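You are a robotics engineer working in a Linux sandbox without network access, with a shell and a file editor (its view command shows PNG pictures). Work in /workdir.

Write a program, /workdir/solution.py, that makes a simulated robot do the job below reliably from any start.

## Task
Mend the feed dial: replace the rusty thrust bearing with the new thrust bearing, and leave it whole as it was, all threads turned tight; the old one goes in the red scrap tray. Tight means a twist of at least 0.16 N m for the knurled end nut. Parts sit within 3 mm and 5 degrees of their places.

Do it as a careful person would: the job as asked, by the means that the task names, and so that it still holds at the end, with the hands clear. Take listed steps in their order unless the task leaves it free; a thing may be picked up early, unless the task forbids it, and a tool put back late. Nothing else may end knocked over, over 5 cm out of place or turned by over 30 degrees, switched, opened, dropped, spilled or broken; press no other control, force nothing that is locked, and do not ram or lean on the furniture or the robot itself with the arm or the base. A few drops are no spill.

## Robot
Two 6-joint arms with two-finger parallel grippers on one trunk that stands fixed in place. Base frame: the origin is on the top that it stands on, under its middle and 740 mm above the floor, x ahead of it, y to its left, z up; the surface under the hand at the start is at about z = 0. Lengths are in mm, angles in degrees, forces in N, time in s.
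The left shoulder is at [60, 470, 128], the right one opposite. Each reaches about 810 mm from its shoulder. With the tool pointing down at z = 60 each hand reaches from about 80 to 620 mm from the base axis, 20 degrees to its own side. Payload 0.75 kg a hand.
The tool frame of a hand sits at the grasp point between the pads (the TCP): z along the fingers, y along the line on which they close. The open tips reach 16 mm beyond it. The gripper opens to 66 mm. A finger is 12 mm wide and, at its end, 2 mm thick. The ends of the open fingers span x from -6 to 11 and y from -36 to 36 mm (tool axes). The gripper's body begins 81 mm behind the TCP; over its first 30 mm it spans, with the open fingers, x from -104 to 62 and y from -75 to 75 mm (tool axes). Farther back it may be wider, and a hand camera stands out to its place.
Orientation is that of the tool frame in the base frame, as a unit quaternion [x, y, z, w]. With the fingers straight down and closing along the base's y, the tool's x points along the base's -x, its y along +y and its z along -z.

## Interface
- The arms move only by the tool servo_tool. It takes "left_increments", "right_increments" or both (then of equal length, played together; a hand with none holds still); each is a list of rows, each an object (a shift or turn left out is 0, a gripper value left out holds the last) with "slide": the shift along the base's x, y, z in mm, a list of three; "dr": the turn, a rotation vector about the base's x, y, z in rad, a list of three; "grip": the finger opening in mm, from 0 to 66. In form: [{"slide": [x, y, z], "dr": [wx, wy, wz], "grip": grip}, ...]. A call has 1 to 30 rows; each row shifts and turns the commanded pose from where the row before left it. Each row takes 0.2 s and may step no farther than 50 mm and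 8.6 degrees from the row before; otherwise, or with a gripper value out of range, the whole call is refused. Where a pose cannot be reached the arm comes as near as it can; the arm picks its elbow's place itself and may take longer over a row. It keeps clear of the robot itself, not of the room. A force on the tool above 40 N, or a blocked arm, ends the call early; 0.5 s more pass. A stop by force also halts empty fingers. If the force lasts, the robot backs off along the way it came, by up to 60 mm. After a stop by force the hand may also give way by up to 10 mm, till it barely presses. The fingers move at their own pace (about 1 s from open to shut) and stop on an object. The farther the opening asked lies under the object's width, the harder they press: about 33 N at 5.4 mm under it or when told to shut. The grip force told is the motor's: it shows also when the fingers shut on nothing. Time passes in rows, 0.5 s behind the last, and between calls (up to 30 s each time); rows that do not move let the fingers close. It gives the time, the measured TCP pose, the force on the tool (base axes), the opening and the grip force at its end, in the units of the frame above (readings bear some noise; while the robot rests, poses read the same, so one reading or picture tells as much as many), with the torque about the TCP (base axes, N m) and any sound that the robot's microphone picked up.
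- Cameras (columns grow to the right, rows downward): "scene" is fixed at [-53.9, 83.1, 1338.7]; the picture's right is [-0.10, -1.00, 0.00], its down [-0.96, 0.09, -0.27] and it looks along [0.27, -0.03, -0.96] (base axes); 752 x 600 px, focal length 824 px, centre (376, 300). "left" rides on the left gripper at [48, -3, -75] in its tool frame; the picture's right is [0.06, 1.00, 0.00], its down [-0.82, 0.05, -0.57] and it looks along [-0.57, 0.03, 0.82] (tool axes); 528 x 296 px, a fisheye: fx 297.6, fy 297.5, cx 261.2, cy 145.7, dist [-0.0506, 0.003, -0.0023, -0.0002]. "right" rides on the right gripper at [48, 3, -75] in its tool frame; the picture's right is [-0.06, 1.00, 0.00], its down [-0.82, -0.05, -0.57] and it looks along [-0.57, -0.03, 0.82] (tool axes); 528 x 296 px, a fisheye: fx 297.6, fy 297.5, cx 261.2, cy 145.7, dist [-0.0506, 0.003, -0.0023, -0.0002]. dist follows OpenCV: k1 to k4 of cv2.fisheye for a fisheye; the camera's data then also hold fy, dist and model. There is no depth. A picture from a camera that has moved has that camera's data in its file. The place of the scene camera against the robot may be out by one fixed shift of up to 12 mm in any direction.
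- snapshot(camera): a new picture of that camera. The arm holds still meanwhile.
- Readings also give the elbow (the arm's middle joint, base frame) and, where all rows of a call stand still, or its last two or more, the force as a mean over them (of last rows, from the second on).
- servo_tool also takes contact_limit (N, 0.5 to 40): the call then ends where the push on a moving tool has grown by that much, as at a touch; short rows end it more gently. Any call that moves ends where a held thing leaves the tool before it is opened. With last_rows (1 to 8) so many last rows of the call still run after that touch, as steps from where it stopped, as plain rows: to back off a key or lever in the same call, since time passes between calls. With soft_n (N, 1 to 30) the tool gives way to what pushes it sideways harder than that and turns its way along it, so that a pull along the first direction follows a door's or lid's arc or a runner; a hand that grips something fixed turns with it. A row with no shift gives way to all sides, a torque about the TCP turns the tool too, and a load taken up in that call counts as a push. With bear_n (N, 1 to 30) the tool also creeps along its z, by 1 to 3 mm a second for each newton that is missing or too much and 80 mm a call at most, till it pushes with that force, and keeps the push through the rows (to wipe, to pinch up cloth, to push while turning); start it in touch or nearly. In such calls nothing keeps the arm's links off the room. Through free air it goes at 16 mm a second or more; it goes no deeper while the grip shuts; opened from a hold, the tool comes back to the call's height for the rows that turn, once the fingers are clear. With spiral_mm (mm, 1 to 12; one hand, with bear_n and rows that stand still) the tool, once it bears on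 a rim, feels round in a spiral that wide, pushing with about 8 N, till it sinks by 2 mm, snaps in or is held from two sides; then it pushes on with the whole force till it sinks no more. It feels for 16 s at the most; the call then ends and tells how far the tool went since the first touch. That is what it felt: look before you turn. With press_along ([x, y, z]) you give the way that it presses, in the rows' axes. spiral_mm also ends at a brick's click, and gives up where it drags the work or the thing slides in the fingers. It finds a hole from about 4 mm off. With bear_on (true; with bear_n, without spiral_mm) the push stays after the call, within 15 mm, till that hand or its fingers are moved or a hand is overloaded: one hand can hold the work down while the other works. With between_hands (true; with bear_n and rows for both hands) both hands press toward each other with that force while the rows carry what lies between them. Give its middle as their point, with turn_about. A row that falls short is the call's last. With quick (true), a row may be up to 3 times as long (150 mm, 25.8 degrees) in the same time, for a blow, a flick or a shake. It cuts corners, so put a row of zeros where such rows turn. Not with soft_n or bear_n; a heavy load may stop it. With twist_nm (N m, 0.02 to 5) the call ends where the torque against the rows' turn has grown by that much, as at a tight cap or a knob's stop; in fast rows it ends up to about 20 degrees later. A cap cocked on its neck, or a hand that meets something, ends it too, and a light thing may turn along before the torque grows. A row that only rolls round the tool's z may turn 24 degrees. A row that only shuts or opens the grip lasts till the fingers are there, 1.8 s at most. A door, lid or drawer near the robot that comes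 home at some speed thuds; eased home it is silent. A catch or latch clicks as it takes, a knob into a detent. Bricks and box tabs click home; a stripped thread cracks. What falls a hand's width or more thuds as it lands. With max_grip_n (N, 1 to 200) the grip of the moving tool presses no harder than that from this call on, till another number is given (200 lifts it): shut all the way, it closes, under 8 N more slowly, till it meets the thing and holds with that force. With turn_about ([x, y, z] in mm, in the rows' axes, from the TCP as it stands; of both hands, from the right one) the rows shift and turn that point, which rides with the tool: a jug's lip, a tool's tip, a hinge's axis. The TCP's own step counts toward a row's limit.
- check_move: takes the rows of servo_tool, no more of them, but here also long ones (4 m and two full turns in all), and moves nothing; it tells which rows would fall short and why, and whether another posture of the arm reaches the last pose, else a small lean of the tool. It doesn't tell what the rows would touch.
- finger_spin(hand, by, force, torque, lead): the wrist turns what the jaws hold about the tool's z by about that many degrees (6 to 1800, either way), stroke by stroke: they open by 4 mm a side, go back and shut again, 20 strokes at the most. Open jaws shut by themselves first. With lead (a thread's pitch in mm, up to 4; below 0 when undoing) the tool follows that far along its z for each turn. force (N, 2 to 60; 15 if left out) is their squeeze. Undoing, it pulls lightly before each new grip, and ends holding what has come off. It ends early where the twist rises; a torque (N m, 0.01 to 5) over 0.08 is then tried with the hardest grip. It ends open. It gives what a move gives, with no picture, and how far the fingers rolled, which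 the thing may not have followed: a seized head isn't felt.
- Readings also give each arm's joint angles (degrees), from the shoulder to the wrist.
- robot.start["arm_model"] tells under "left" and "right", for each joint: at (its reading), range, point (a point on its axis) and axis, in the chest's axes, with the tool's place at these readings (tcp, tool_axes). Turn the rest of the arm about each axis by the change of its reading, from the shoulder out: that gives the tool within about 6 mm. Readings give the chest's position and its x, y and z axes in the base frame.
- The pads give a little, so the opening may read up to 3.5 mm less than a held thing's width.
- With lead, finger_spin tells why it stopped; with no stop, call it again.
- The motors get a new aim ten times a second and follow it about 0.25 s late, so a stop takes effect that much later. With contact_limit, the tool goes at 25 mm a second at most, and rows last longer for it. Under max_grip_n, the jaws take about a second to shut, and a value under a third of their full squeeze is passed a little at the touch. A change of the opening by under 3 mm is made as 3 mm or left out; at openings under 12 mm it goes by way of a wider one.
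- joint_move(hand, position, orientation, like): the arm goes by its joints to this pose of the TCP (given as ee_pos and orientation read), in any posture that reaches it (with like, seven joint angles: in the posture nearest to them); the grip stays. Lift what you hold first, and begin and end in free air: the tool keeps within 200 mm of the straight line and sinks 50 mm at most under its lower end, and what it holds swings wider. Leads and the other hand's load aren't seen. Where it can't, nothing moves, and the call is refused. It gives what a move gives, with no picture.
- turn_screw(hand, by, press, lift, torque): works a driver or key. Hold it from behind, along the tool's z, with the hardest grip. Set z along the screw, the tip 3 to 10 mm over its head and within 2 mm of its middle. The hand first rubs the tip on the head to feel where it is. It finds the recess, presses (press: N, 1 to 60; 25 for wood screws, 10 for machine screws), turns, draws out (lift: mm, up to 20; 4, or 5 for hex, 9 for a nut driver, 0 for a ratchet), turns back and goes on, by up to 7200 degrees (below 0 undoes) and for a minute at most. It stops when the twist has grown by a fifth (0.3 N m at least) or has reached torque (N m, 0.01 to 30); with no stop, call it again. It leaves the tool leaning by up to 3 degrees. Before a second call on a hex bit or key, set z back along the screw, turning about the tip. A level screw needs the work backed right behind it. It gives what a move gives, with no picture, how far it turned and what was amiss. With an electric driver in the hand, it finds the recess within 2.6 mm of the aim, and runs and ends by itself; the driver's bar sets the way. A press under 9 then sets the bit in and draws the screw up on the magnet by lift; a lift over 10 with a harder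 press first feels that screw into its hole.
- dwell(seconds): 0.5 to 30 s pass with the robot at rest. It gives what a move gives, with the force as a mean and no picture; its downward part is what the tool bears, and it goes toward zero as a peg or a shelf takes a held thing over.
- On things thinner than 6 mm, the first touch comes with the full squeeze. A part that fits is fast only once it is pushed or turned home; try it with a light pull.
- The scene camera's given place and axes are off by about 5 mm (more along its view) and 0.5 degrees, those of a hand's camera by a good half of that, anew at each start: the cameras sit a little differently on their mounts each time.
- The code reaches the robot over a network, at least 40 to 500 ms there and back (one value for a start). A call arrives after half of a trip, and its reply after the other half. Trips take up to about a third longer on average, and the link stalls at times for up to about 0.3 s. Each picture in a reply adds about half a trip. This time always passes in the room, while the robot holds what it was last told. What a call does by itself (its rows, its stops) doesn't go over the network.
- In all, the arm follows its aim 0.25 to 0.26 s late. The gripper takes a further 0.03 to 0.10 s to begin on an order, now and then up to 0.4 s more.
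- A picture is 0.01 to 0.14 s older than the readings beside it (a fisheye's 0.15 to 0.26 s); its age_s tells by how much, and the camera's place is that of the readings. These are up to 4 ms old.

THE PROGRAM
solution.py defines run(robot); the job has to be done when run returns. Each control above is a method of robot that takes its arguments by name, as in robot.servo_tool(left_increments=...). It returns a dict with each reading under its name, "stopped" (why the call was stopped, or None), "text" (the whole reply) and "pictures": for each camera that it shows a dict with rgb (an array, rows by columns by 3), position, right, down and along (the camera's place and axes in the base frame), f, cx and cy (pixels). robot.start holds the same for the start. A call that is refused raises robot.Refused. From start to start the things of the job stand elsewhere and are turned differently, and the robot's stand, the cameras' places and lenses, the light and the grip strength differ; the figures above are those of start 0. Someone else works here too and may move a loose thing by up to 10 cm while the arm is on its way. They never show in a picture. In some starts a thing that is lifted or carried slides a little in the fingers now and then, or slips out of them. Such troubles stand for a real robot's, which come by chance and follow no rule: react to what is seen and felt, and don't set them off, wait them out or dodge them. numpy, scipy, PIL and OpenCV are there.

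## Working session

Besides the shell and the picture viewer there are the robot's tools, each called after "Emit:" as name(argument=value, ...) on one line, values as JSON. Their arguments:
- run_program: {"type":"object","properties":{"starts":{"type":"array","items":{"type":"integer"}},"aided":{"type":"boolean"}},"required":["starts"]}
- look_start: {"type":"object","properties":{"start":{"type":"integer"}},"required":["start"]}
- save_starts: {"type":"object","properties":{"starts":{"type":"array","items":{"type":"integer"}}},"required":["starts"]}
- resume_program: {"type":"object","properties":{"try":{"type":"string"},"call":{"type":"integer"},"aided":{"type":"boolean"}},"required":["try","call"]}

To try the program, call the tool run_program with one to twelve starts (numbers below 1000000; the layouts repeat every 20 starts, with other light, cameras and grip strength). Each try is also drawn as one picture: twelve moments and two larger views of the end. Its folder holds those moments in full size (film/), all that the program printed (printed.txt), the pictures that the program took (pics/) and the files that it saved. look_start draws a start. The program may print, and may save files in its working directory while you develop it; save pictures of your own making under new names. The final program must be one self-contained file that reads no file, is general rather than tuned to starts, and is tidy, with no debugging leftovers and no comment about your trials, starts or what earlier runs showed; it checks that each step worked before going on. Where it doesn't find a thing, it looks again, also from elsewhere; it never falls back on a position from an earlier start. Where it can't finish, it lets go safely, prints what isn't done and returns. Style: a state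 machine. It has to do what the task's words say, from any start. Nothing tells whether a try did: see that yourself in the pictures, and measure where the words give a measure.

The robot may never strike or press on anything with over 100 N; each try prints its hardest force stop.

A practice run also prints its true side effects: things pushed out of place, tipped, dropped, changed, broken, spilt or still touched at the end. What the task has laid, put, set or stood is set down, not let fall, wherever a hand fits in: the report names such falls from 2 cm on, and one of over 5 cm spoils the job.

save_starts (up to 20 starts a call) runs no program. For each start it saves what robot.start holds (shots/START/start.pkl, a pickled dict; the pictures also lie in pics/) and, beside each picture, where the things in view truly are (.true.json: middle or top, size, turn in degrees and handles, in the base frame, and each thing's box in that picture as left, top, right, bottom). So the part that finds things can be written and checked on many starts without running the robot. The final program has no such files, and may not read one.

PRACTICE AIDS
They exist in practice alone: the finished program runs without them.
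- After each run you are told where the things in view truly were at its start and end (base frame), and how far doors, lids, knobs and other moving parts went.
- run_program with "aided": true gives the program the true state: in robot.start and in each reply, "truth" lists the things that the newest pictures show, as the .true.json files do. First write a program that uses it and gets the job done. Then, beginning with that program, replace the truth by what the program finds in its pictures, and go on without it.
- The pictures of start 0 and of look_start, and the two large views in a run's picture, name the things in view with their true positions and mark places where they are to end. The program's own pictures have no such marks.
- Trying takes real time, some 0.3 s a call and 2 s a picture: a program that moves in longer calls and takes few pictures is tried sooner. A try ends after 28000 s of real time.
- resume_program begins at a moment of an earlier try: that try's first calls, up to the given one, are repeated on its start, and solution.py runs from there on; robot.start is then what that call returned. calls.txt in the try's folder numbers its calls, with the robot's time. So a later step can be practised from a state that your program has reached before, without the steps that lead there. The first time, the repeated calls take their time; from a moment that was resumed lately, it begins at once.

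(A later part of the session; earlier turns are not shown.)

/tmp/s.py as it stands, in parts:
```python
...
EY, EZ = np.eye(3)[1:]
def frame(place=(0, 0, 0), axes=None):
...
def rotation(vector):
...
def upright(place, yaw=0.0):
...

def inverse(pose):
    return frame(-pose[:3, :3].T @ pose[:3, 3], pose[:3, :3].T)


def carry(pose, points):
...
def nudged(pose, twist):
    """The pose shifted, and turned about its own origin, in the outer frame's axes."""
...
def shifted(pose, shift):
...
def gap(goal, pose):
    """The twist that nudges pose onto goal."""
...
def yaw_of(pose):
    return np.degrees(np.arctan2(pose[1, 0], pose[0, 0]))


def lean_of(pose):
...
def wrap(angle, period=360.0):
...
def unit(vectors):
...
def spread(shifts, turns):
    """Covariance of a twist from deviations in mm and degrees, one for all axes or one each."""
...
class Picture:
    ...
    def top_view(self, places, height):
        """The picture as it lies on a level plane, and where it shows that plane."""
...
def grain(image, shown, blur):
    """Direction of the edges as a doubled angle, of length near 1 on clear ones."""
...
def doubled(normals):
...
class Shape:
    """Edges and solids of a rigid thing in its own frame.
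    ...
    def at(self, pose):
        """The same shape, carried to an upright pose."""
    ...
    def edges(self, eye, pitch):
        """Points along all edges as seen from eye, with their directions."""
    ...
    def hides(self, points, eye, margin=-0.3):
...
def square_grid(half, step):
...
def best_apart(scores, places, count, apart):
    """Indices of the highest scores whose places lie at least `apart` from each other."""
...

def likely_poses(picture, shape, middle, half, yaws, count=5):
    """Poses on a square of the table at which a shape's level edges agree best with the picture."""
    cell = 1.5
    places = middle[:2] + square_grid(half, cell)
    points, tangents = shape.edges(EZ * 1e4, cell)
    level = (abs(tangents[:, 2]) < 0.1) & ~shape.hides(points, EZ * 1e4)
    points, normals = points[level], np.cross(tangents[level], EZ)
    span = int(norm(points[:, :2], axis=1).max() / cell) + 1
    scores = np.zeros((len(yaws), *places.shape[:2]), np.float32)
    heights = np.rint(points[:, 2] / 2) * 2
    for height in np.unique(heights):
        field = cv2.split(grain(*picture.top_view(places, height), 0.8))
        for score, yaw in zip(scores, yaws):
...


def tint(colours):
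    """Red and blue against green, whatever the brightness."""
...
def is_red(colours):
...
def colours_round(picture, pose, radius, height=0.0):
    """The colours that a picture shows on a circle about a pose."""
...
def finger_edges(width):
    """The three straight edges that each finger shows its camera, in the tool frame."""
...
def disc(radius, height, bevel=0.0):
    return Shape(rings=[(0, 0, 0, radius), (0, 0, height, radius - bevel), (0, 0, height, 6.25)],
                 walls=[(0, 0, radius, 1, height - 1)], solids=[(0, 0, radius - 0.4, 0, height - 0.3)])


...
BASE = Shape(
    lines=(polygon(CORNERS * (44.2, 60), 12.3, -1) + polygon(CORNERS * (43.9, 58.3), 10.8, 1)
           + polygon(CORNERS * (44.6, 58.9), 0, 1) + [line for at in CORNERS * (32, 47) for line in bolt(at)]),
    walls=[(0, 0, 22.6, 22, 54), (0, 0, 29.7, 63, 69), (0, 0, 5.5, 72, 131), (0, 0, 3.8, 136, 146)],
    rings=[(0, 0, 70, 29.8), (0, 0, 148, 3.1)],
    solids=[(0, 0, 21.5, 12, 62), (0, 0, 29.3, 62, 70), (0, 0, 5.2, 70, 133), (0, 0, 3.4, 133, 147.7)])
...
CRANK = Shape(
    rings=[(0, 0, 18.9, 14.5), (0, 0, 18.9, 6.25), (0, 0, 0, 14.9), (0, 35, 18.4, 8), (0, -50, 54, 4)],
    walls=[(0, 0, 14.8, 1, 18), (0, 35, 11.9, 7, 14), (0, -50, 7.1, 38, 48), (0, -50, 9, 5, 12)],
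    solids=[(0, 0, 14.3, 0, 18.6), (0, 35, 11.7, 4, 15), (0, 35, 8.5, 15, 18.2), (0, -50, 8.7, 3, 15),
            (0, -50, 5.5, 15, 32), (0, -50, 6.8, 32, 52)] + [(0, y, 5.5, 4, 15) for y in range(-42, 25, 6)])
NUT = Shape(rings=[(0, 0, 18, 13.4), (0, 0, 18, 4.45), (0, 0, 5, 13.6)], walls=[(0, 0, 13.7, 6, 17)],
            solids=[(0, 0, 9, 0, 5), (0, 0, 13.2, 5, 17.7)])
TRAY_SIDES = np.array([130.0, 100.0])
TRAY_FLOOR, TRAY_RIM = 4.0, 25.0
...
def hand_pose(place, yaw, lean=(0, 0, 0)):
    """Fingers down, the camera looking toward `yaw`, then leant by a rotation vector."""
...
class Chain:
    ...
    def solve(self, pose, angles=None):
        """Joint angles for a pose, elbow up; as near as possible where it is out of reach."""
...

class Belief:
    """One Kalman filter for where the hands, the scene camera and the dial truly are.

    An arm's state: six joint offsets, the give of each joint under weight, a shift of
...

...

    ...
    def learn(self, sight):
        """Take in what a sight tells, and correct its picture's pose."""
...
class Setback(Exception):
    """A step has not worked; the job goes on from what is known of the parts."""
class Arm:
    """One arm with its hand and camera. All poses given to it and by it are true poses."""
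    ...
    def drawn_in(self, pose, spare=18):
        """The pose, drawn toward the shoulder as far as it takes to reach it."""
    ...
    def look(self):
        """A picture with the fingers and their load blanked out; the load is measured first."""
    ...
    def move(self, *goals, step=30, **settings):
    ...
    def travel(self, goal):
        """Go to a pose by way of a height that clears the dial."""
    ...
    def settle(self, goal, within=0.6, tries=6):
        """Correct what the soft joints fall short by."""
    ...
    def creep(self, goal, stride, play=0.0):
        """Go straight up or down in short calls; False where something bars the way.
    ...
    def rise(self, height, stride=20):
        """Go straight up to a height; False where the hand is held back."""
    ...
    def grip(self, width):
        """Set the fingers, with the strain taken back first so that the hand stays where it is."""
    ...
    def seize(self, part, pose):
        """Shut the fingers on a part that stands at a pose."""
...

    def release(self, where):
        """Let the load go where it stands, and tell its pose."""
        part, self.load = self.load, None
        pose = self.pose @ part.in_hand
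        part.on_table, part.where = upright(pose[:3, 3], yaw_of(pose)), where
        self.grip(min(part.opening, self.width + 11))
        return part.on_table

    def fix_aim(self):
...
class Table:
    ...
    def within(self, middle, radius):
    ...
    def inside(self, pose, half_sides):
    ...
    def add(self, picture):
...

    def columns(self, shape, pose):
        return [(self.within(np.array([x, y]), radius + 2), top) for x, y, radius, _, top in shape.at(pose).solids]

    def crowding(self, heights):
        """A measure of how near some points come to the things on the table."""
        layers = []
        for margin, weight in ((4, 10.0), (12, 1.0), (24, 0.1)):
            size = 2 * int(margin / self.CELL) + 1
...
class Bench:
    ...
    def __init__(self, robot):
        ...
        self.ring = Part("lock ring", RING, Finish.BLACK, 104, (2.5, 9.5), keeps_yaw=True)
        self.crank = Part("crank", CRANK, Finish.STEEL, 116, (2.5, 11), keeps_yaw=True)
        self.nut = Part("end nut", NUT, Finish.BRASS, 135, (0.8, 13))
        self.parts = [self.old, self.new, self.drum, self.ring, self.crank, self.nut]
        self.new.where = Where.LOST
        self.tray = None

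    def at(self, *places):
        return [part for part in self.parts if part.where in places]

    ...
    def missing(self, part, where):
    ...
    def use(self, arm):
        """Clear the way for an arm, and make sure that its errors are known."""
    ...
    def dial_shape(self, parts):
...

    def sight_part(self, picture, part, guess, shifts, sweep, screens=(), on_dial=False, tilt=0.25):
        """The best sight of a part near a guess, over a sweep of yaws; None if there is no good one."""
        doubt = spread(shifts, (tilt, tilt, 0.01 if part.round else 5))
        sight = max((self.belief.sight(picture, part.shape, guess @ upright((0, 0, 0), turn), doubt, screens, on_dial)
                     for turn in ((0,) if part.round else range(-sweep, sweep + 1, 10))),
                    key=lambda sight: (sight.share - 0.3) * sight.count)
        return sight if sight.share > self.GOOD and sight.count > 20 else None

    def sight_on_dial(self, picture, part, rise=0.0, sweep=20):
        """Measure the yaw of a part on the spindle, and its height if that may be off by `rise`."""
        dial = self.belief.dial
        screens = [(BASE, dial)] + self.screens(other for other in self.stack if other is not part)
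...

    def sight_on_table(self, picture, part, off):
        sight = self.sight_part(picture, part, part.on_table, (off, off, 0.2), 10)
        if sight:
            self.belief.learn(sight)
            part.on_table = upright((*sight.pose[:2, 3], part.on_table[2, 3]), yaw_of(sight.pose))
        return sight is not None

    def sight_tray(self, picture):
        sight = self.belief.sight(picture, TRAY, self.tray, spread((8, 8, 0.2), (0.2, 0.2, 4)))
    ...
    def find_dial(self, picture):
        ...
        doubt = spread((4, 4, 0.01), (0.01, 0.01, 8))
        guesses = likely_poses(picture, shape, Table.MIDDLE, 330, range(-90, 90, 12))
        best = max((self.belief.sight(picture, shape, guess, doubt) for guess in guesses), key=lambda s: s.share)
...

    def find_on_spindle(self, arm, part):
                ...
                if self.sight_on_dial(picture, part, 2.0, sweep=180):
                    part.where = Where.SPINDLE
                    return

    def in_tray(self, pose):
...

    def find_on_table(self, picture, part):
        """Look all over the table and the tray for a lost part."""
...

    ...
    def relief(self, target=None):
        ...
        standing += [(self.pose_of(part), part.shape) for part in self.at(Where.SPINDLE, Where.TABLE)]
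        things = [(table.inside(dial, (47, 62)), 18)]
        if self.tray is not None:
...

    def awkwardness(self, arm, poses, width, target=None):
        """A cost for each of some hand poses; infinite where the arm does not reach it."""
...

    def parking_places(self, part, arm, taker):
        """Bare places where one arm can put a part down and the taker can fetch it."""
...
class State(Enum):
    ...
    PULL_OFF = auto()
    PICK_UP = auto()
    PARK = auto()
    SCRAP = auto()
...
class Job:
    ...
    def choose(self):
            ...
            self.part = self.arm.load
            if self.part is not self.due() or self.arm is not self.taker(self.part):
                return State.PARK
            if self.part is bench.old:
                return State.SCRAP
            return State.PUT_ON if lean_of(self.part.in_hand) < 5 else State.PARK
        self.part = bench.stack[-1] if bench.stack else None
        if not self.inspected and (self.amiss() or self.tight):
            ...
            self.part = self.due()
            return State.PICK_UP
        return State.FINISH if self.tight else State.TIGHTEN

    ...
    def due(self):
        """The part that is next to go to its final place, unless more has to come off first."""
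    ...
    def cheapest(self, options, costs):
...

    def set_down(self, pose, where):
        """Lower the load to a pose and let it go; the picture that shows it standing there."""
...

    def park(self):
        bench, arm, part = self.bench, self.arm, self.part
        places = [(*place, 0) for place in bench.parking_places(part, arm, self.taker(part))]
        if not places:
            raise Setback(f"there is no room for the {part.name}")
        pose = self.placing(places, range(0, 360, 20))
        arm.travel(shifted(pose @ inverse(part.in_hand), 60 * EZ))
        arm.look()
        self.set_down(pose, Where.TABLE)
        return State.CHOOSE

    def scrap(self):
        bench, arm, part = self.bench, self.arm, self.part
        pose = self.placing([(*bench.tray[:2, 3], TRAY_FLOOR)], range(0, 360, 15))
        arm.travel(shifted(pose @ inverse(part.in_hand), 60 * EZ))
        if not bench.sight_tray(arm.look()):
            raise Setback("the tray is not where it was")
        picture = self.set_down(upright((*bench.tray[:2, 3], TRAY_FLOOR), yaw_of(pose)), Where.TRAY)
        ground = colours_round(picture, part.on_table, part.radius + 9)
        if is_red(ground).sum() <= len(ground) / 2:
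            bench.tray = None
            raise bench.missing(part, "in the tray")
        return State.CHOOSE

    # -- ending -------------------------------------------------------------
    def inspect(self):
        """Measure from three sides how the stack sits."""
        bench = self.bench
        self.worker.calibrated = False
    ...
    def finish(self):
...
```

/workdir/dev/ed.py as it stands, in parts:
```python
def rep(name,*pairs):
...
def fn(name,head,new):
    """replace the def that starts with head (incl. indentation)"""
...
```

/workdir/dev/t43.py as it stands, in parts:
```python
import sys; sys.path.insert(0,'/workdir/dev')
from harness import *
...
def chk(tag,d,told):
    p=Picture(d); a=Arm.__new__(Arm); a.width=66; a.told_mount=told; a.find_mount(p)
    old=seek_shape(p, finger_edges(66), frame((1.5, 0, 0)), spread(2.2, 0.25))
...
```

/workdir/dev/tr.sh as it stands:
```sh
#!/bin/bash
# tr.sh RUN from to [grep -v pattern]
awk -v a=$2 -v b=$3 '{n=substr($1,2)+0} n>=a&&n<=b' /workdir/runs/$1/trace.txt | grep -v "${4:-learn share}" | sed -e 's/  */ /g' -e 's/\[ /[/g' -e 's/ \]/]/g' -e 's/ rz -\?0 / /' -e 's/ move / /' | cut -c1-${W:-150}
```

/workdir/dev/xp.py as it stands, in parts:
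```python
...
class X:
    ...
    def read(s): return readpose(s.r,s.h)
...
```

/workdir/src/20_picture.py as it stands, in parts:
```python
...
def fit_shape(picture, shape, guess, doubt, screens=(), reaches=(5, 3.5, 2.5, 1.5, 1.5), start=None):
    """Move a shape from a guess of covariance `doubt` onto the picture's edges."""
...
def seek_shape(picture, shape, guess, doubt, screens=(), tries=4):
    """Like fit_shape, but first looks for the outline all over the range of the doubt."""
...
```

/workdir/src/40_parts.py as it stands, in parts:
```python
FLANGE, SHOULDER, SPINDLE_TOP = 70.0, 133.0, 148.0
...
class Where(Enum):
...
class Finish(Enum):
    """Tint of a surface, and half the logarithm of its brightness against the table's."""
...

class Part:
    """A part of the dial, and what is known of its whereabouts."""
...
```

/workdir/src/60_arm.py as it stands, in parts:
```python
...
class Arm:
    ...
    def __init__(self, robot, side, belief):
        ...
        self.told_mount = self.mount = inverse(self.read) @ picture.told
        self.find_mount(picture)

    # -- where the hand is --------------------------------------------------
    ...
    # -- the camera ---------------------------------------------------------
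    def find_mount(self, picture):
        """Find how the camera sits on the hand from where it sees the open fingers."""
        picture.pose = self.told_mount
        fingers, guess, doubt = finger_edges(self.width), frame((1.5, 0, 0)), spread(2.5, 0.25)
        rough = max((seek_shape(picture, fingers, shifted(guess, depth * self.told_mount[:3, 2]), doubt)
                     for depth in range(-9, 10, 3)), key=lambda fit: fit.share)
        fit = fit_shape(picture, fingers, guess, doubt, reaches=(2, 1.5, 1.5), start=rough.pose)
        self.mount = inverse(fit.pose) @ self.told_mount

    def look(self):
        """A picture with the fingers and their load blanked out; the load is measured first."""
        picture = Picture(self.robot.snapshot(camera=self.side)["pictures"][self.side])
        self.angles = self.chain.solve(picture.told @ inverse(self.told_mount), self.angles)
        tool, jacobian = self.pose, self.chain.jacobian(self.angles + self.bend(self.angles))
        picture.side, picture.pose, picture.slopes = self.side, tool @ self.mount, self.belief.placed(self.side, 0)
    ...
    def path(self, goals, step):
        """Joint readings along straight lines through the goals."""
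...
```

```bash
cd /workdir && cat > /tmp/e.py <<'E'
import sys; sys.path.insert(0,'/workdir/dev')
from ed import *
fn('60','find_mount','''
    def find_mount(self, picture):
        """Find how the camera sits on the hand from where it sees the open fingers."""
        picture.pose = self.told_mount
        fingers, guess = finger_edges(self.width), frame((1.5, 0, 0))
        rough = max((seek_shape(picture, fingers, shifted(guess, depth * self.told_mount[:3, 2]), spread(3.2, 0.25))
                     for depth in range(-12, 13, 3)), key=lambda fit: fit.share)
        fit = fit_shape(picture, fingers, guess, spread(2.5, 0.25), reaches=(2, 1.5, 1.5), start=rough.pose)
        if fit.share > self.mount_share:
            self.mount, self.mount_share = inverse(fit.pose) @ self.told_mount, fit.share
''')
rep('60','''        self.find_mount(picture)
''','''        self.mount_share = 0.0
        self.find_mount(picture)
''','''        self.angles = self.chain.solve(picture.told @ inverse(self.told_mount), self.angles)
''','''        if self.mount_share < 0.85 and self.width > 60 and not self.load:
            self.find_mount(picture)
        self.angles = self.chain.solve(picture.told @ inverse(self.told_mount), self.angles)
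''')
E
python /tmp/e.py; sed -i 's/a.width=66; a.told_mount/a.width=66; a.mount_share=0; a.told_mount/' dev/t43.py; python dev/t43.py | tail -3;  W=150 dev/tr.sh 022_start106 644 712 xxx | grep -v "travel\|settle\|creep"
```

```text
022_start123left 0.89 old 0.90 [ 0.34  0.46 -0.01  0.08 -0.03 -0.  ] [ 0.34  0.46 -0.02]
022_start124right 0.99 old 0.75 [-3.61  0.12  8.19 -0.06 -0.04  0.27] [ 0.24 -2.6  -2.93]
116 [ 0.98  0.96  1.34  0.22 -0.52  0.02 -0.    0.  ] [0.02 0.07 2.21 1.84 2.64 0.1  0.05 0.16] [1.   1.   7.   5.03 8.19 0.28 0.14 0.47]
#644 r grip take_nut 1 [0 0 0] -> [376.6 -79.4 155.3] yaw 142 lean 0.5 F [-5.8, -7.7, -4.4] tw 0.04 w 36.3 
#647 r roll take_nut 3 [0 0 0] rz 59 -> [376.1 -79.2 169.9] yaw -159 lean 0.6 F [-9.6, -12.1, -5.9] tw 0.04 w 36.3 
#648 learn share 0.73 n 254 innov [-0.75 -0.24 -3.73 0.01 0.02 -0.]
#648 on dial end nut True z 134.3 yaw 0.0 ([370.0, -80.0, 144.0], -174.0, 180)
#651 r grip take_nut 1 [0 0 0] -> [376.6 -79.1 153.6] yaw -159 lean 0.1 F [14.9, 17.2, 4.1] tw -0.00 w 26.2 
#652 note stopped in row 3 (right hand): the torque grew by the amount asked; the commanded pose is now the measured one ['stopped in row 3 (right han
#652 r roll turn_nut 20 [0 0 0] rz -60 -> [376.4 -79.1 153.6] yaw -162 lean 0.1 F [1.4, 3.0, 0.8] tw 0.28 w 26.2 {'twist_nm': 0.22}
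#653 r grip withdraw 1 [0 0 0] -> [376.3 -79.1 153.6] yaw -161 lean 0.1 F [2.8, 2.5, 1.0] tw 0.03 w 36.3 
#655 ==== INSPECT end nut t 906.7
#658 r grip dial_views 1 [0 0 0] -> [335.4 -153.7 210.6] yaw 61 lean 0.2 F [-2.5, -3.9, -1.9] tw -0.04 w 65.9 
#659 learn share 0.71 n 419 innov [-0.65 -0.29 1.27 -0.03 0.04 0.03]
#659 learn share 0.77 n 122 innov [0.07 0.11 0.4 -0.06 -0.02 0.22]
#659 on dial crank True z 116.0 yaw 1.0 ([370.0, -86.0, 143.0], -89.0, 0)
#659 learn share 0.75 n 133 innov [-0.14 0.31 -4.66 -0.06 0.04 0.02]
#659 on dial end nut True z 131.6 yaw -0.0 ([370.0, -80.0, 144.0], -176.0, 180)
#662 learn share 0.78 n 468 innov [0.29 0.22 2.95 0.13 -0.06 0.06]
#662 learn share 0.82 n 125 innov [0.51 -0.26 1.44 0. -0.12 -0.5]
#662 on dial crank True z 116.0 yaw 0.5 ([370.0, -86.0, 143.0], -89.0, 0)
#662 learn share 0.73 n 139 innov [-1.68 0.38 0.53 -0. 0.02 0.02]
#662 on dial end nut True z 130.5 yaw 0.0 ([370.0, -80.0, 144.0], -176.0, 180)
#665 loosen right sight_dial
#665 learn share 0.66 n 432 innov [-1.56 0.75 -0.15 0.07 0.12 0.06]
#665 learn share 0.87 n 136 innov [0. -0.14 -0.15 -0.15 -0.04 0.02]
#665 on dial crank True z 116.0 yaw 0.6 ([370.0, -86.0, 143.0], -89.0, 0)
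#665 learn share 0.82 n 89 innov [0.05 -0.25 -0.19 -0.05 -0.01 0.01]
#665 on dial end nut True z 130.2 yaw 0.0 ([370.0, -80.0, 144.0], -176.0, 180)
#665 calibrated right dial [377.12 -78.65 -0.] ([370.0, -80.0, 144.0], -176.0, 180)
#665 ==== TIGHTEN end nut t 929.0
#666 r grip approach 1 [0 0 0] -> [421.3 -127.3 208.2] yaw 131 lean 0.3 F [9.7, 9.7, 2.3] tw -0.02 w 43.0 
#669 loosen right sight_dial
#669 learn share 0.68 n 271 innov [-0.43 0.75 -0.52 0.12 0.11 -0.04]
#669 learn share 0.69 n 129 innov [-0.92 -0.92 0.09 -0.01 -0.01 -0.]
#669 on dial end nut True z 129.6 yaw -0.0 ([370.0, -80.0, 144.0], -176.0, 180)
#672 r grip approach 1 [0 0 0] -> [378.3 -76.9 176.4] yaw 45 lean 0.5 F [9.5, 12.0, 1.2] tw -0.04 w 37.0 
#677 r grip take_nut 1 [0 0 0] -> [378. -79.5 152.1] yaw 45 lean 0.2 F [2.1, 3.7, 5.3] tw -0.04 w 37.0 
#680 r roll take_nut 7 [0 0 0] rz 156 -> [378.6 -77.1 155.] yaw -159 lean 1.4 F [11.8, 13.6, 3.0] tw -0.03 w 37.0 
#681 learn share 0.80 n 170 innov [0.12 -0.84 -0.08 -0.02 0.01 0.01]
#681 on dial end nut True z 129.6 yaw -0.0 ([370.0, -80.0, 144.0], -176.0, 180)
#686 r grip take_nut 1 [0 0 0] -> [377. -78.8 152.6] yaw -159 lean 0.4 F [1.2, 0.9, 4.8] tw -0.01 w 26.2 
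#687 note stopped in row 3 (right hand): the torque grew by the amount asked; the commanded pose is now the measured one ['stopped in row 3 (right han
#687 r roll turn_nut 30 [0 0 0] rz -300 -> [378.8 -78.1 152.7] yaw -164 lean 0.8 F [0.3, 1.0, -0.7] tw 0.28 w 26.4 {'twist_nm': 0.22}
#688 r grip take_nut 1 [0 0 0] -> [378.7 -78. 152.7] yaw -163 lean 0.9 F [2.2, 3.1, 1.1] tw -0.00 w 36.3 
#691 r roll take_nut 1 [0 0 0] rz 3 -> [378.4 -77.5 168.9] yaw -159 lean 0.7 F [-2.0, -2.9, 0.8] tw 0.01 w 36.3 
#692 learn share 0.77 n 166 innov [-0.42 0.28 -4.98 0.05 -0.08 -0.01]
#692 on dial end nut True z 133.8 yaw 0.0 ([370.0, -80.0, 144.0], -176.0, 180)
#695 r grip take_nut 1 [0 0 0] -> [376.4 -79. 155.4] yaw -160 lean 0.1 F [-1.4, -3.4, 1.0] tw -0.00 w 26.2 
#696 note stopped in row 3 (right hand): the torque grew by the amount asked; the commanded pose is now the measured one ['stopped in row 3 (right han
#696 r roll turn_nut 20 [0 0 0] rz -60 -> [376.1 -79. 155.4] yaw -162 lean 0.1 F [1.3, 1.5, 1.2] tw 0.18 w 26.2 {'twist_nm': 0.22}
#697 r grip withdraw 1 [0 0 0] -> [376.2 -79. 155.4] yaw -161 lean 0.2 F [1.2, 3.0, -0.1] tw 0.02 w 36.3 
#698 ==== INSPECT end nut t 970.5
#701 r grip dial_views 1 [0 0 0] -> [335.6 -154.3 209.9] yaw 61 lean 0.1 F [-2.5, -3.8, -2.0] tw 0.04 w 65.9 
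#702 learn share 0.71 n 416 innov [-0.09 -0.43 0.63 -0.07 -0.03 -0.02]
#702 learn share 0.79 n 121 innov [0.09 -0.01 -0.17 -0.15 0.02 0.27]
#702 on dial crank True z 116.0 yaw 0.8 None
#702 learn share 0.78 n 86 innov [-0.39 -0.45 -4.44 -0.07 0.06 0.01]
#702 on dial end nut True z 131.1 yaw -0.0 None
#705 learn share 0.79 n 459 innov [-0.37 0.75 1.27 0.16 -0.02 0.07]
#705 learn share 0.78 n 113 innov [0.01 0.16 0.56 0.01 -0.01 0.04]
#705 on dial crank True z 116.0 yaw 0.9 None
#705 learn share 0.75 n 82 innov [0.69 0.09 -1.72 0.02 0.06 0.01]
#705 on dial end nut True z 130.5 yaw 0.0 None
#708 learn share 0.75 n 424 innov [-1.08 1.33 -0.73 0.17 0.07 0.05]
#708 learn share 0.85 n 135 innov [0.07 -0.08 -0.08 -0.07 -0.06 -0.24]
#708 on dial crank True z 116.0 yaw 0.6 None
#708 learn share 0.85 n 84 innov [-0.15 0.14 -0.49 -0.04 -0.02 -0.]
#708 on dial end nut True z 130.3 yaw 0.0 None
#708 calibrated right dial [377.1 -78.66 0.] None
#708 ==== TIGHTEN end nut t 993.0
#709 r grip approach 1 [0 0 0] -> [422.5 -128.4 208.5] yaw 131 lean 0.3 F [17.5, 15.9, 7.3] tw -0.02 w 43.0 
#712 learn share 0.71 n 266 innov [0.38 -0.32 0.09 -0.01 -0.03 -0.06]
#712 learn share 0.71 n 142 innov [-1.6 -2.25 1.95 -0.02 -0.01 -0.04]
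#712 on dial end nut True z 129.6 yaw -0.0 None
```

```bash
cd /workdir && W=170 dev/tr.sh 022_start106 122 127; grep "end nut" runs/022_start106/trace.txt | awk '{n=substr($1,2)+0} n>517&&n<525' | cut -c1-130; echo; W=170 dev/tr.sh 022_start123 158 176 | grep -v "creep\|settle"; echo; W=200 dev/tr.sh 022_start120 350 362;  W=170 dev/tr.sh 022_start125 241 258 | grep -v settle; sed -n 123,126p runs/022_start106/calls.txt
```

```text
#122 r grip seize 1 [0 0 0] -> [376.3 -81.7 177.2] yaw 66 lean 0.2 F [-1.0, -0.5, -6.5] tw 0.04 w 26.2 
#123 r creep 1 [0.1 0.2 4.7] -> [376.6 -81.6 181.9] yaw 66 lean 0.3 F [-0.4, -0.1, -7.3] tw 0.02 w 26.2 
#123 ==== PARK end nut t 193.5
#124 note stopped in row 9 (right hand): the held thing left the tool; the commanded pose is now the measured one ['heard: thud', 'stopped in row 9 (right hand): the held
#124 !!!! Setback('the end nut has slipped out of the fingers')
#124 ==== RECOVER end nut t 197.0
#124 ==== SEARCH end nut t 197.0
#125 r travel 13 [-55.2 -252.8 104.8] rz -82 -> [228.8 -429.2 323.] yaw 40 lean 0.7 F [0.1, 0.7, -7.1] tw 0.01 w 0.0 
#126 r travel 1 [5.6 1. -9.2] -> [231.8 -428.8 319.6] yaw 40 lean 0.3 F [1.2, 1.0, 6.0] tw 0.06 w 0.0 
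#127 find end nut TABLE [240.32 -217.33 0.] None
#127 ==== INSPECT crank t 201.1
#518 ==== PICK_UP end nut t 701.9
#522    on table end nut True [ 239.42 -216.27    0.  ] -139.7 None

#160 ==== PARK crank t 270.1
#161 r travel 10 [-92. -235.1 34.3] rz -40 -> [276.5 -257.7 213.6] yaw 50 lean 1.1 F [7.8, 8.0, 2.1] tw -0.00 w 29.4 
#162 note stopped in row 7 (right hand): the held thing left the tool; the commanded pose is now the measured one ['heard: thud', 'stopped in row 7 (right hand): the held
#162 !!!! Setback('the crank has slipped out of the fingers')
#162 ==== RECOVER crank t 275.9
#163 r grip recover 1 [0 0 0] -> [276.2 -262.1 91.6] yaw 50 lean 0.7 F [4.4, 4.4, 2.0] tw -0.00 w 10.1 
#172 ==== SEARCH crank t 290.4
#173 r travel 8 [-47.4 -170.4 131.5] rz -10 -> [231.7 -427.3 325.5] yaw 40 lean 0.7 F [0.0, 0.9, -6.4] tw 0.02 w 10.1 
#174 r travel 1 [-1.3 -3.4 -7.9] -> [230.2 -429.6 321.6] yaw 40 lean 0.5 F [4.5, 1.0, 7.5] tw -0.00 w 10.1 
#175 find crank TABLE [288.39 -258.45 0.] ([277.0, -267.0, 27.0], -129.0, 0)
#175 ==== INSPECT lock ring t 293.7
#176 r travel 13 [104.2 328.6 -120.4] rz 26 -> [331.7 -107.7 195.9] yaw 65 lean 1.5 F [-8.9, -11.0, -5.4] tw -0.00 w 10.1 

#350 r settle 2 [-1.3 -0.1 11.9] -> [374. -27.6 175.4] yaw 45 lean 0.2 F [17.3, 26.3, 6.7] tw 0.04 w 32.0 
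#351 r settle 2 [-0.1 0. 5.6] -> [373.5 -27.5 183.4] yaw 45 lean 0.6 F [-4.3, -6.4, -7.7] tw 0.01 w 32.0 
#352 load new bearing in hand [5.27 -0.01 21.31] tilt [-0.34 0.33] at [369.84 -31.06 161.76] yaw -149.9 true ([370.0, -29.0, 163.0], 29.0, 2)
#352 loosen right sight_dial
#353 r settle 2 [0.5 -0.3 -9.4] -> [374.1 -28.1 172.1] yaw 45 lean 0.4 F [17.1, 27.3, 6.7] tw 0.04 w 32.0 
#354 !!!! Setback('the new bearing has slipped out of the fingers')
#354 ==== RECOVER new bearing t 550.6
#355 r grip recover 1 [0 0 0] -> [375.3 -27.7 181.] yaw 45 lean 1.1 F [13.7, 19.7, 6.4] tw -0.01 w 29.9 
#356 r creep 2 [-0.2 -0.2 -5.4] -> [374.3 -29.3 181.9] yaw 45 lean 0.6 F [-10.9, -14.8, -7.6] tw 0.04 w 29.9 
#357 r creep 1 [-0. 0. 3.] -> [374. -29.6 184.6] yaw 45 lean 0.8 F [-6.7, -9.8, -4.8] tw -0.03 w 29.9 
#358 r creep 1 [-0. 0. 3.4] -> [373.6 -29.9 190.2] yaw 45 lean 0.9 F [-13.1, -20.1, -8.5] tw -0.00 w 29.9 
#358 ==== SEARCH new bearing t 555.1
#359 r travel 4 [-38.7 -82.4 27.6] rz 21 -> [333.9 -105.8 214.] yaw 65 lean 0.3 F [9.8, 15.3, 5.3] tw 0.03 w 29.9 
#360 r travel 1 [0.6 -2.7 -4.] -> [334. -108.8 209.1] yaw 65 lean 0.2 F [11.2, 15.6, 5.3] tw 0.03 w 29.9 
#361 r grip dial_views 1 [0 0 0] -> [334. -109.6 208.6] yaw 65 lean 0.1 F [4.4, 5.4, -0.7] tw -0.03 w 65.9 
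#362 on dial new bearing True z 70.0 yaw 0.0 ([370.0, -30.0, 76.0], 47.0, 0)
#362 ==== PICK_UP drum t 559.2
#241 r creep 4 [-0.6 -0.4 -15.1] -> [318.7 -176.8 94.3] yaw 45 lean 0.1 F [-0.3, 0.3, 3.7] tw 0.07 w 49.7 
#242 r creep 2 [0.2 0.9 -4.8] -> [319. -176.2 88.5] yaw 45 lean 0.1 F [0.3, -0.6, 4.2] tw 0.05 w 49.7 
#243 r grip seize 1 [0 0 0] -> [319.7 -177.2 88.6] yaw 46 lean 0.1 F [0.0, 0.4, 4.9] tw -0.03 w 32.6 
#244 r creep 3 [1.5 1.5 23.5] -> [319.6 -177.5 98.4] yaw 46 lean 0.3 F [3.2, 2.7, -7.8] tw -0.06 w 32.6 
#245 !!!! Setback('the rusty bearing has slipped out of the fingers')
#245 ==== RECOVER rusty bearing t 372.4
#246 r grip recover 1 [0 0 0] -> [319.2 -177.8 111.5] yaw 46 lean 0.2 F [2.6, 2.0, -5.7] tw -0.06 w 35.5 
#247 r creep 3 [0.1 -0.1 12.] -> [319.9 -176.5 123.9] yaw 46 lean 0.4 F [1.8, 0.9, -5.9] tw -0.05 w 35.5 
#248 r creep 4 [-0.4 -1. 12.] -> [319.2 -176.1 136.2] yaw 46 lean 0.3 F [1.4, 0.4, -5.8] tw -0.03 w 35.5 
#249 r creep 4 [0.1 -1.3 12.] -> [318.8 -176.5 148.] yaw 46 lean 0.3 F [1.4, 2.8, -6.2] tw 0.02 w 35.5 
#250 r creep 4 [0.3 -0.9 12.] -> [318.6 -176.6 159.7] yaw 46 lean 0.4 F [0.7, 1.4, -6.0] tw -0.03 w 35.5 
#251 r creep 4 [0.4 -0.8 12.] -> [318.5 -176.7 172.] yaw 46 lean 0.1 F [2.6, 2.2, -4.9] tw -0.03 w 35.5 
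#252 r creep 4 [0.5 -0.7 12.] -> [319.6 -177.8 183.] yaw 46 lean 0.1 F [0.8, 1.0, -5.8] tw 0.01 w 35.5 
#253 r creep 2 [0. -0. 5.] -> [320.1 -178.2 188.6] yaw 45 lean 0.1 F [0.9, 2.0, -5.2] tw -0.02 w 35.5 
#253 ==== SEARCH rusty bearing t 384.4
#254 r travel 4 [-46.8 -74.3 19.4] rz 13 -> [272.6 -247.5 215.9] yaw 58 lean 0.9 F [5.9, 7.1, 2.7] tw 0.01 w 35.5 
#255 r travel 1 [-0. -2.3 -5.8] -> [271.8 -250.9 209.6] yaw 59 lean 0.3 F [5.8, 7.6, 3.5] tw 0.02 w 35.5 
#256 r grip dial_views 1 [0 0 0] -> [272.7 -252.2 209.3] yaw 59 lean 0.2 F [7.0, 6.8, 3.4] tw -0.01 w 66.1 
#257 on dial rusty bearing True z 70.0 yaw 0.0 ([320.0, -180.0, 76.0], -90.0, 0)
#257 ==== INSPECT rusty bearing t 388.2
#258 r travel 2 [1.8 3.7 -3.6] -> [272.7 -250.3 207.4] yaw 59 lean 0.6 F [-4.8, -5.4, -4.8] tw -0.02 w 66.1 
123 193.5 s servo_tool
124 197.0 s servo_tool
125 200.3 s servo_tool
126 201.1 s servo_tool
```

```bash
cd /workdir && cp -r src dev/src_v4 && cat > /tmp/e.py <<'E'
import sys; sys.path.insert(0,'/workdir/dev')
from ed import *
rep('10','''def inverse(pose):''','''def pitched(degrees):
    return frame(axes=rotation(EY * np.radians(degrees)))


def inverse(pose):''','''    return np.degrees(np.arctan2(pose[1, 0], pose[0, 0]))
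''','''    return np.degrees(np.arctan2(-pose[0, 1], pose[1, 1]))
''')
fn('20','likely_poses','''
def likely_poses(picture, shape, rest, middle, half, yaws, count=5):
    """Poses on a square of the table at which the edges of a shape at rest agree best with the picture."""
    cell, zenith = 1.5, carry(inverse(rest), EZ * 1e4)
    places = middle[:2] + square_grid(half, cell)
    points, tangents = shape.edges(zenith, cell)
    seen = (abs(tangents @ rest[2, :3]) < 0.7) & ~shape.hides(points, zenith)
    points, normals = carry(rest, points[seen]), unit(np.cross(tangents[seen] @ rest[:3, :3].T, EZ))
    span = int(norm(points[:, :2], axis=1).max() / cell) + 1
    scores = np.zeros((len(yaws), *places.shape[:2]), np.float32)
    levels = np.rint(points[:, 2] / 4)
    for level in (levels == each for each in np.unique(levels)):
        field = cv2.split(grain(*picture.top_view(places, points[level, 2].mean()), 0.8))
        for score, yaw in zip(scores, yaws):
            turn = upright((0, 0, 0), yaw)
            cells = np.rint(carry(turn, points[level]) / cell).astype(int) + span
            for layer, weights in zip(field, doubled(carry(turn, normals[level])).T):
                kernel = np.zeros((2 * span + 1, 2 * span + 1), np.float32)
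                np.add.at(kernel, (cells[:, 1], cells[:, 0]), weights)
                score += cv2.filter2D(layer, -1, kernel, borderType=cv2.BORDER_CONSTANT)
    places, best_yaws = places.reshape(-1, 2), scores.argmax(0).ravel()
    return [upright((*places[index], 0), yaws[best_yaws[index]]) @ rest
            for index in best_apart(scores.max(0).ravel(), places, count, 12)]
''')
rep('30','''NUT = Shape(rings=[(0, 0, 18, 13.4), (0, 0, 18, 4.45), (0, 0, 5, 13.6)], walls=[(0, 0, 13.7, 6, 17)],
            solids=[(0, 0, 9, 0, 5), (0, 0, 13.2, 5, 17.7)])
''','''NUT = Shape(rings=[(0, 0, 18, 13.4), (0, 0, 18, 4.45), (0, 0, 5, 13.6), (0, 0, 0, 9), (0, 0, 0, 4.45)],
            walls=[(0, 0, 13.7, 6, 17)], solids=[(0, 0, 8.8, 0, 5), (0, 0, 13.2, 5, 17.7)])
PLATE_SIDES, PLATE_TOP = np.array([89.0, 120.0]), 12.0
''','rings=[(0, 0, 0, radius), (0, 0, height, radius - bevel), (0, 0, height, 6.25)]','rings=[(0, 0, 0, radius), (0, 0, height, radius - bevel), (0, 0, height, 6.25), (0, 0, 0, 6.25)]',
'rings=[(0, 0, 18.9, 14.5), (0, 0, 18.9, 6.25), (0, 0, 0, 14.9), (0, 35, 18.4, 8), (0, -50, 54, 4)]','rings=[(0, 0, 18.9, 14.5), (0, 0, 18.9, 6.25), (0, 0, 0, 14.9), (0, 35, 18.4, 8), (0, -50, 54, 4)]')
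s=open('/workdir/src/40_parts.py').read()
s=s[:s.index('class Part:')]+'''TILTS = (-46, -20, -10, 0, 10, 20, 34)  # of the hand about its closing line; beyond them it meets the table


class Part:
    """A part of the dial, and what is known of its whereabouts.

    Standing, it is gripped at the height `pad[1]`, `pad[0]` along the fingers' width. After a fall
    it may lie turned about its y by one of `pitches`; it is then gripped by `handle` (point, width).
    """

    def __init__(self, name, shape, finish, level, pad, keeps_yaw=False, pitches=(90,), handle=None):
        self.name, self.shape, self.finish, self.pad, self.keeps_yaw = name, shape, finish, pad, keeps_yaw
        self.radius, self.height = shape.walls[0][2], shape.rings[0][2] or shape.rings[1][2]
        self.span = max(np.hypot(x, y) + radius for x, y, radius, _, _ in shape.solids)
        self.round = self.span < self.radius + 1
        self.pitches, self.handle = pitches, handle or (pad[1] * EZ, 2 * self.radius)
        self.seat = frame(level * EZ)
        self.where = Where.SPINDLE
        self.on_dial = self.seat
        self.on_table, self.floor, self.pitch = frame(), 0.0, 0
        self.identified = True
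        self.in_hand = self.gripped = None

    @property
    def seated(self):
        miss = gap(self.on_dial, self.seat)
        return abs(miss[2]) < 2.5 and (self.round or abs(np.degrees(miss[5])) < 3.5)

    @property
    def width(self):
        return self.handle[1] if self.pitch else 2 * self.radius

    @property
    def opening(self):
        return min(66.0, self.width + 16)

    def fills(self, width):
        return abs(width + 0.7 - self.width) < 3.5

    def rest(self, pitch):
        return shifted(pitched(pitch), {0: 0, 90: self.radius, 180: self.height}[abs(pitch)] * EZ)

    def at_rest(self, pose, floor):
        """The pose and the pitch in which the part comes to rest from a pose."""
        axis = pose[:3, 2]
        ahead = unit(axis * (1, 1, 0) if self.round and abs(axis[2]) < 0.7 else np.cross(pose[:3, 1], EZ))
        pitch = 90 * round(np.degrees(np.arctan2(axis @ ahead, axis[2])) / 90)
        return upright((*pose[:2, 3], floor), np.degrees(np.arctan2(ahead[1], ahead[0]))) @ self.rest(pitch), pitch

    def lay(self, pose, floor):
        (self.on_table, self.pitch), self.floor = self.at_rest(pose, floor), floor

    def grasp(self, yaw, tilt=0.0, pitch=0):
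        """The hand's pose in the part's frame, with the pads across its middle."""
        level = frame(self.handle[0] if pitch else self.pad[1] * EZ) @ pitched(-pitch)
        return level @ hand_pose((0, 0, 0), yaw) @ pitched(tilt) @ frame((-self.pad[0], 0, -10))

    def grasps(self, tilts=(0,), pitch=0):
        yaws = (0, 180) if abs(pitch) == 90 else range(0, 360, 15) if self.round else (90, 270)
        return [self.grasp(yaw, tilt, pitch) for tilt in tilts for yaw in yaws]

    def attitude(self, in_hand):
        """The rest, as near to standing as the hand's tilt allows, in which to put the part down; and its pitch."""
        standing = np.degrees(np.arctan2(in_hand[0, 2], -in_hand[2, 2]))
        tilts = wrap(standing + np.array([0, 90, -90, 180]))
        tilt = next(tilt for tilt in tilts if TILTS[0] - 15 < tilt < TILTS[-1] + 15)
        pose = hand_pose((0, 0, 0), 0) @ pitched(np.clip(tilt, TILTS[0], TILTS[-1])) @ in_hand
        rest, pitch = self.at_rest(pose, 0)
        return frame((rest[2, 3] + 0.25 * abs(wrap(np.degrees(np.arccos(pose[2, 2] * 0.9999)), 90))) * EZ,
                     pose[:3, :3]), pitch

    def face(self, picture, pose):
        """The colours of the upper face, or of the side where that is up."""
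        height = self.height * (0.6 + 0.4 * pose[2, 2])
        return np.vstack([colours_round(picture, pose, radius, height)
                          for radius in (self.radius / 2 + 3, self.radius - 2.5)])

    def has_its_finish(self, picture, pose):
        face = self.face(picture, pose)
        ground = colours_round(picture, frame((*pose[:2, 3], 0)), self.radius + 14)
        if min(len(face), len(ground)) < 6:
            return False
        face, ground = np.median(face, axis=0), np.median(ground, axis=0)
        seen = np.r_[tint(face), 0.5 * np.log((face.sum() + 1) / (ground.sum() + 1))]
        return min(Finish, key=lambda finish: norm(seen - finish.value)) is self.finish


'''
open('/workdir/src/40_parts.py','w').write(s)
fn('60','release','''
    def release(self, where):
        """Let the load go where it is, and tell its pose."""
        part, self.load = self.load, None
        part.on_table, part.where = self.pose @ part.in_hand, where
        self.grip(min(part.opening, self.width + 11))
        return part.on_table
''')
fn('70','columns','''
    def columns(self, shape, pose):
        """The cells under each solid of a shape, with its height there."""
        lying = abs(pose[2, 2]) < 0.7
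        return [(self.within(end, radius + 2), end[2] + radius * lying) for x, y, radius, foot, top in shape.solids
                for end in carry(pose, [(x, y, foot), (x, y, top)])]
''')
rep('75','''        self.crank = Part("crank", CRANK, Finish.STEEL, 116, (2.5, 11), keeps_yaw=True)
        self.nut = Part("end nut", NUT, Finish.BRASS, 135, (0.8, 13))
''','''        self.crank = Part("crank", CRANK, Finish.STEEL, 116, (2.5, 11), keeps_yaw=True,
                          pitches=(90, -90), handle=((0, -50, 42), 14))
        self.nut = Part("end nut", NUT, Finish.BRASS, 135, (0.8, 13), pitches=(90, 180), handle=((0, 0, 10), 27.4))
''','''        self.tray = None

''','''        self.tray = None
        self.false_finds = []

''','likely_poses(picture, shape, Table.MIDDLE','likely_poses(picture, shape, frame(), Table.MIDDLE',
'''                    part.where = Where.SPINDLE
''','''                    part.where, part.pitch = Where.SPINDLE, 0
''','things = [(table.inside(dial, (47, 62)), 18)]','things = [(table.inside(dial, PLATE_SIDES / 2 + 2), 18)]')
fn('75','sight_part','''
    def sight_part(self, picture, part, guess, shifts, sweep, screens=(), on_dial=False, tilt=0.25):
        """The best sight of a part near a guess, over a sweep of yaws; None if there is no good one."""
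        no_yaw = part.round and lean_of(guess) < 45
        doubt = spread(shifts, (tilt, tilt, 0.01 if no_yaw else 5))
        guesses = [nudged(guess, np.r_[0, 0, 0, np.radians(turn) * EZ])
                   for turn in ((0,) if no_yaw else range(-sweep, sweep + 1, 10))]
        sight = max((self.belief.sight(picture, part.shape, each, doubt, screens, on_dial) for each in guesses),
                    key=merit)
        return sight if sight.share > self.GOOD and sight.count > 20 else None
''')
rep('55','''

class Belief:''','''

def merit(sight):
    return (sight.share - 0.3) * sight.count


class Belief:''')
fn('75','sight_on_table','''
    def sight_on_table(self, picture, part, off):
        sight = self.sight_part(picture, part, part.on_table, (off, off, 0.2), 10)
        if sight:
            self.belief.learn(sight)
            part.lay(sight.pose, part.floor)
        return sight is not None
''')
fn('75','find_on_table','''
    def floor_at(self, pose):
        on_plate = np.all(abs((inverse(self.belief.dial) @ pose)[:2, 3]) < PLATE_SIDES / 2)
        return PLATE_TOP if on_plate else TRAY_FLOOR * self.in_tray(pose)

    def candidates(self, picture, part, pitch, middle, half):
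        """Sights of a part at a pitch, on a square of the table, with bare ground all round."""
        table, dial = self.table, self.belief.dial
        taken = [dial] + [other.on_table for other in self.at(Where.TABLE, Where.TRAY) if other is not part]
        taken += [pose for other, pose in self.false_finds if other is part]
        bare, shown = table.bare(picture)
        bare |= table.inside(dial, PLATE_SIDES / 2)
        screens = [(BASE + Shape(solids=[(0, 0, 22, FLANGE, SPINDLE_TOP)]), dial)] + self.screens(self.stack)
        yaws = (yaw_of(part.on_table),) if part.round and abs(pitch) != 90 else range(0, 360, 10)
        for guess in likely_poses(picture, part.shape, part.rest(pitch), middle, half, yaws, 4 + half // 45):
            around = shown & table.within(guess[:3, 3], part.span + 30) & ~table.within(guess[:3, 3], part.span + 8)
            clear = self.in_tray(guess) or (bare & around).sum() >= 0.4 * max(around.sum(), 10)
            if clear and min(norm(guess[:2, 3] - pose[:2, 3]) for pose in taken) > 20:
                sight = self.sight_part(picture, part, shifted(guess, self.floor_at(guess) * EZ), (3, 3, 0.2), 0, screens)
                if sight and part.has_its_finish(picture, sight.pose):
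                    yield sight

    def find_on_table(self, picture, part, close=False):
        """Look for a part all over the table, or from close by round its last place."""
        middle, half = (part.on_table[:3, 3], 75) if close else (Table.MIDDLE, 380)
        sights = []
        for pitch in (0, *part.pitches):
            if close or not sights and part.in_hand is not None:
                sights += self.candidates(picture, part, pitch, middle, half)
            elif not pitch:
                sights += self.candidates(picture, part, pitch, middle, half)
        if sights:
            pose = max(sights, key=merit if close else lambda sight: sight.share).pose
            part.lay(pose, self.floor_at(pose))
            part.where = Where.TRAY if part is self.old and self.in_tray(pose) else Where.TABLE
            part.identified = False
        return bool(sights)

    def close_views(self, part):
        """Pictures of a part on the table, from up to four sides."""
        middle = np.r_[part.on_table[:2, 3], part.floor]
        views = [hand_pose(carry(upright(middle, yaw), (-0.6 * height, 0, height)), yaw)
                 for height in (85, 130, Arm.CRUISE) for yaw in range(0, 360, 20)]
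        places = np.array([view[:3, 3] for view in views])
        costs = {arm: self.awkwardness(arm, views, 66) + 0.1 * places[:, 2] + 5 * (not arm.calibrated)
                 + [30 * self.dial_shape(self.stack).at(self.belief.dial).hides(middle[None], (view @ arm.mount)[:3, 3], 5)[0]
                    for view in views] for arm in self.arms}
        arm = self.use(min(self.arms, key=lambda arm: np.sort(costs[arm])[4]))
        arm.grip(66)
        for index in best_apart(-costs[arm], unit((places - middle)[:, :2]), 4, 0.6):
            arm.travel(views[index])
            yield arm.look()
''')
rep('75','''    def parking_places(''','''    def ways_to_take(self, arm, part, pose, pitch):
        """The grasps of a part on the table, and their costs; those that do not help it to stand cost more."""
        grasps = part.grasps(TILTS, pitch)
        costs = self.awkwardness(arm, [pose @ grasp for grasp in grasps], part.opening, pose)
        return grasps, costs + [0.4 * abs(part.attitude(inverse(grasp))[1]) + 8 * (lean_of(grasp) > 5)
                                for grasp in grasps]

    def parking_places(''')
fn('80','placing','''
    def placing(self, places, yaws, attitude=frame(), pitch=0):
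        """The pose for the load, among some places and yaws, that is the easiest to bring it to."""
        bench, arm, part = self.bench, self.arm, self.part
        poses = [upright(place, yaw) @ attitude for place in places for yaw in yaws]
        costs = bench.awkwardness(arm, [pose @ inverse(part.in_hand) for pose in poses], part.opening, poses[0])
        costs += np.arange(len(poses)) // len(yaws)
        for index in np.flatnonzero(np.isfinite(costs)) if pitch else ():  # it will have to be turned further
            costs[index] += min(bench.ways_to_take(arm, part, *part.at_rest(poses[index], 0))[1])
        return self.cheapest(poses, costs)
''')
fn('80','pick_up','''
    def identify(self):
        """Look from close by at a part that has been found or turned, till two views agree on how it lies."""
        bench, part = self.bench, self.part
        pitches = []
        for picture in bench.close_views(part):
            if bench.find_on_table(picture, part, close=True):
                if part.pitch in pitches:
                    part.identified = True
                    return State.CHOOSE
                pitches.append(part.pitch)
        if not pitches:
            bench.false_finds.append((part, part.on_table))
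        raise bench.missing(part, "from close by")

    def pick_up(self):
        bench, part = self.bench, self.part
        taker = self.taker(part)
        options, costs = [], []
        for arm in bench.arms:
            grasps, cost = bench.ways_to_take(arm, part, part.on_table, part.pitch)
            if part.keeps_yaw and arm is taker and not part.pitch:
                seat = bench.belief.dial @ part.seat
                cost += np.minimum(bench.awkwardness(arm, [seat @ grasp for grasp in grasps], part.opening, seat), 50)
            options += [(arm, grasp) for grasp in grasps]
            costs += list(cost + 15 * (arm is not taker))
        arm, grasp = self.cheapest(options, costs)
        self.arm = bench.use(arm)
        arm.grip(part.opening)
        arm.travel(part.on_table @ grasp @ frame(-50 * EZ))
        for back, off in ((22, 6), (0, 2), (0, 1)):
            if not bench.sight_on_table(arm.look(), part, off):
                raise bench.missing(part, "where it was")
            goal = part.on_table @ grasp @ frame(-back * EZ)
            if arm.creep(goal, 15):
                arm.settle(goal, 1.0)
            elif arm.pose[2, 3] < goal[2, 3] + 4:  # the tips are on the table
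                arm.rise(arm.pose[2, 3] + 2.5)
                break
            else:
                raise Setback(f"the fingers do not get round the {part.name}")
        arm.seize(part, part.on_table)
        bench.table.free |= bench.table.within(part.on_table[:3, 3], part.span + 8)
        arm.move(arm.drawn_in(shifted(arm.pose, 30 * EZ), 8), step=10)
        return State.CHOOSE
''')
fn('80','set_down','''
    def set_down(self, pose, floor, where):
        """Lower the load to a pose, let it go and rise; False if it is not simply left standing."""
        bench, arm, part = self.bench, self.arm, self.part
        plain = not part.pitch and lean_of(part.in_hand) < 25
        above = shifted(pose @ inverse(part.in_hand), 25 * EZ)
        arm.move(above, step=10)
        arm.settle(above, 2)
        arm.creep(pose @ inverse(part.in_hand), 8, play=2)
        if arm.foot > pose[2, 3] + (5 if plain else 15):
            bench.table.free &= ~bench.table.within(pose[:3, 3], 40)
            raise Setback(f"something is in the way under the {part.name}")
        part.lay(arm.release(where), floor)
        part.identified = plain
        arm.move(arm.drawn_in(shifted(arm.pose, 45 * EZ), 8), step=10)
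''')
fn('80','park','''
    def park(self):
        """Put the load down on the table, as near to standing as the grasp allows."""
        bench, arm, part = self.bench, self.arm, self.part
        places = [(*place, 0) for place in bench.parking_places(part, arm, self.taker(part))]
        if not places:
            raise Setback(f"there is no room for the {part.name}")
        pose = self.placing(places, range(0, 360, 20), *part.attitude(part.in_hand))
        arm.travel(shifted(pose @ inverse(part.in_hand), 60 * EZ))
        arm.look()
        self.set_down(pose, 0.0, Where.TABLE)
        if part.identified and not bench.sight_on_table(arm.look(), part, 3):
            raise bench.missing(part, "where it was put")
        return State.CHOOSE
''')
fn('80','scrap','''
    def scrap(self):
        bench, arm, part = self.bench, self.arm, self.part
        pose = self.placing([(*bench.tray[:2, 3], TRAY_FLOOR)], range(0, 360, 15))
        arm.travel(shifted(pose @ inverse(part.in_hand), 60 * EZ))
        if not bench.sight_tray(arm.look()):
            raise Setback("the tray is not where it was")
        self.set_down(upright((*bench.tray[:2, 3], TRAY_FLOOR), yaw_of(pose)), TRAY_FLOOR, Where.TRAY)
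        picture = arm.look()
        if not bench.sight_on_table(picture, part, 3):
            raise bench.missing(part, "where it was put")
        ground = colours_round(picture, part.on_table, part.radius + 9)
        if is_red(ground).sum() <= len(ground) / 2:
            bench.tray = None
            raise bench.missing(part, "in the tray")
        return State.CHOOSE
''')
rep('80','''            if self.part is not self.due() or self.arm is not self.taker(self.part):
                return State.PARK
            if self.part is bench.old:
                return State.SCRAP
            return State.PUT_ON if lean_of(self.part.in_hand) < 5 else State.PARK
''','''            upright_enough = not self.part.pitch and lean_of(self.part.in_hand) < (25 if self.part is bench.old else 5)
            if not (upright_enough and self.part is self.due() and self.arm is self.taker(self.part)):
                return State.PARK
            return State.SCRAP if self.part is bench.old else State.PUT_ON
''','''            return State.PICK_UP
''','''            return State.PICK_UP if self.part.identified else State.IDENTIFY
''','''    PICK_UP = auto()
''','''    IDENTIFY = auto()
    PICK_UP = auto()
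''','"""Lower the load to a pose, let it go and rise; False if it is not simply left standing."""','"""Lower the load to a pose, let it go and rise."""')
E
python /tmp/e.py && python dev/build.py /tmp/s.py && python dev/names.py /tmp/s.py
```

```text
undefined set()
unused {'tighten', 'choose', 'give_up', 'unscrew', 'pull_off', 'pick_up', 'identify', 'search', 'put_on', 'scrap', 'survey', 'score', 'inspect', 'on_level'}
unknown attrs {'T'}
long [1299, 1326] 1813 lines
```

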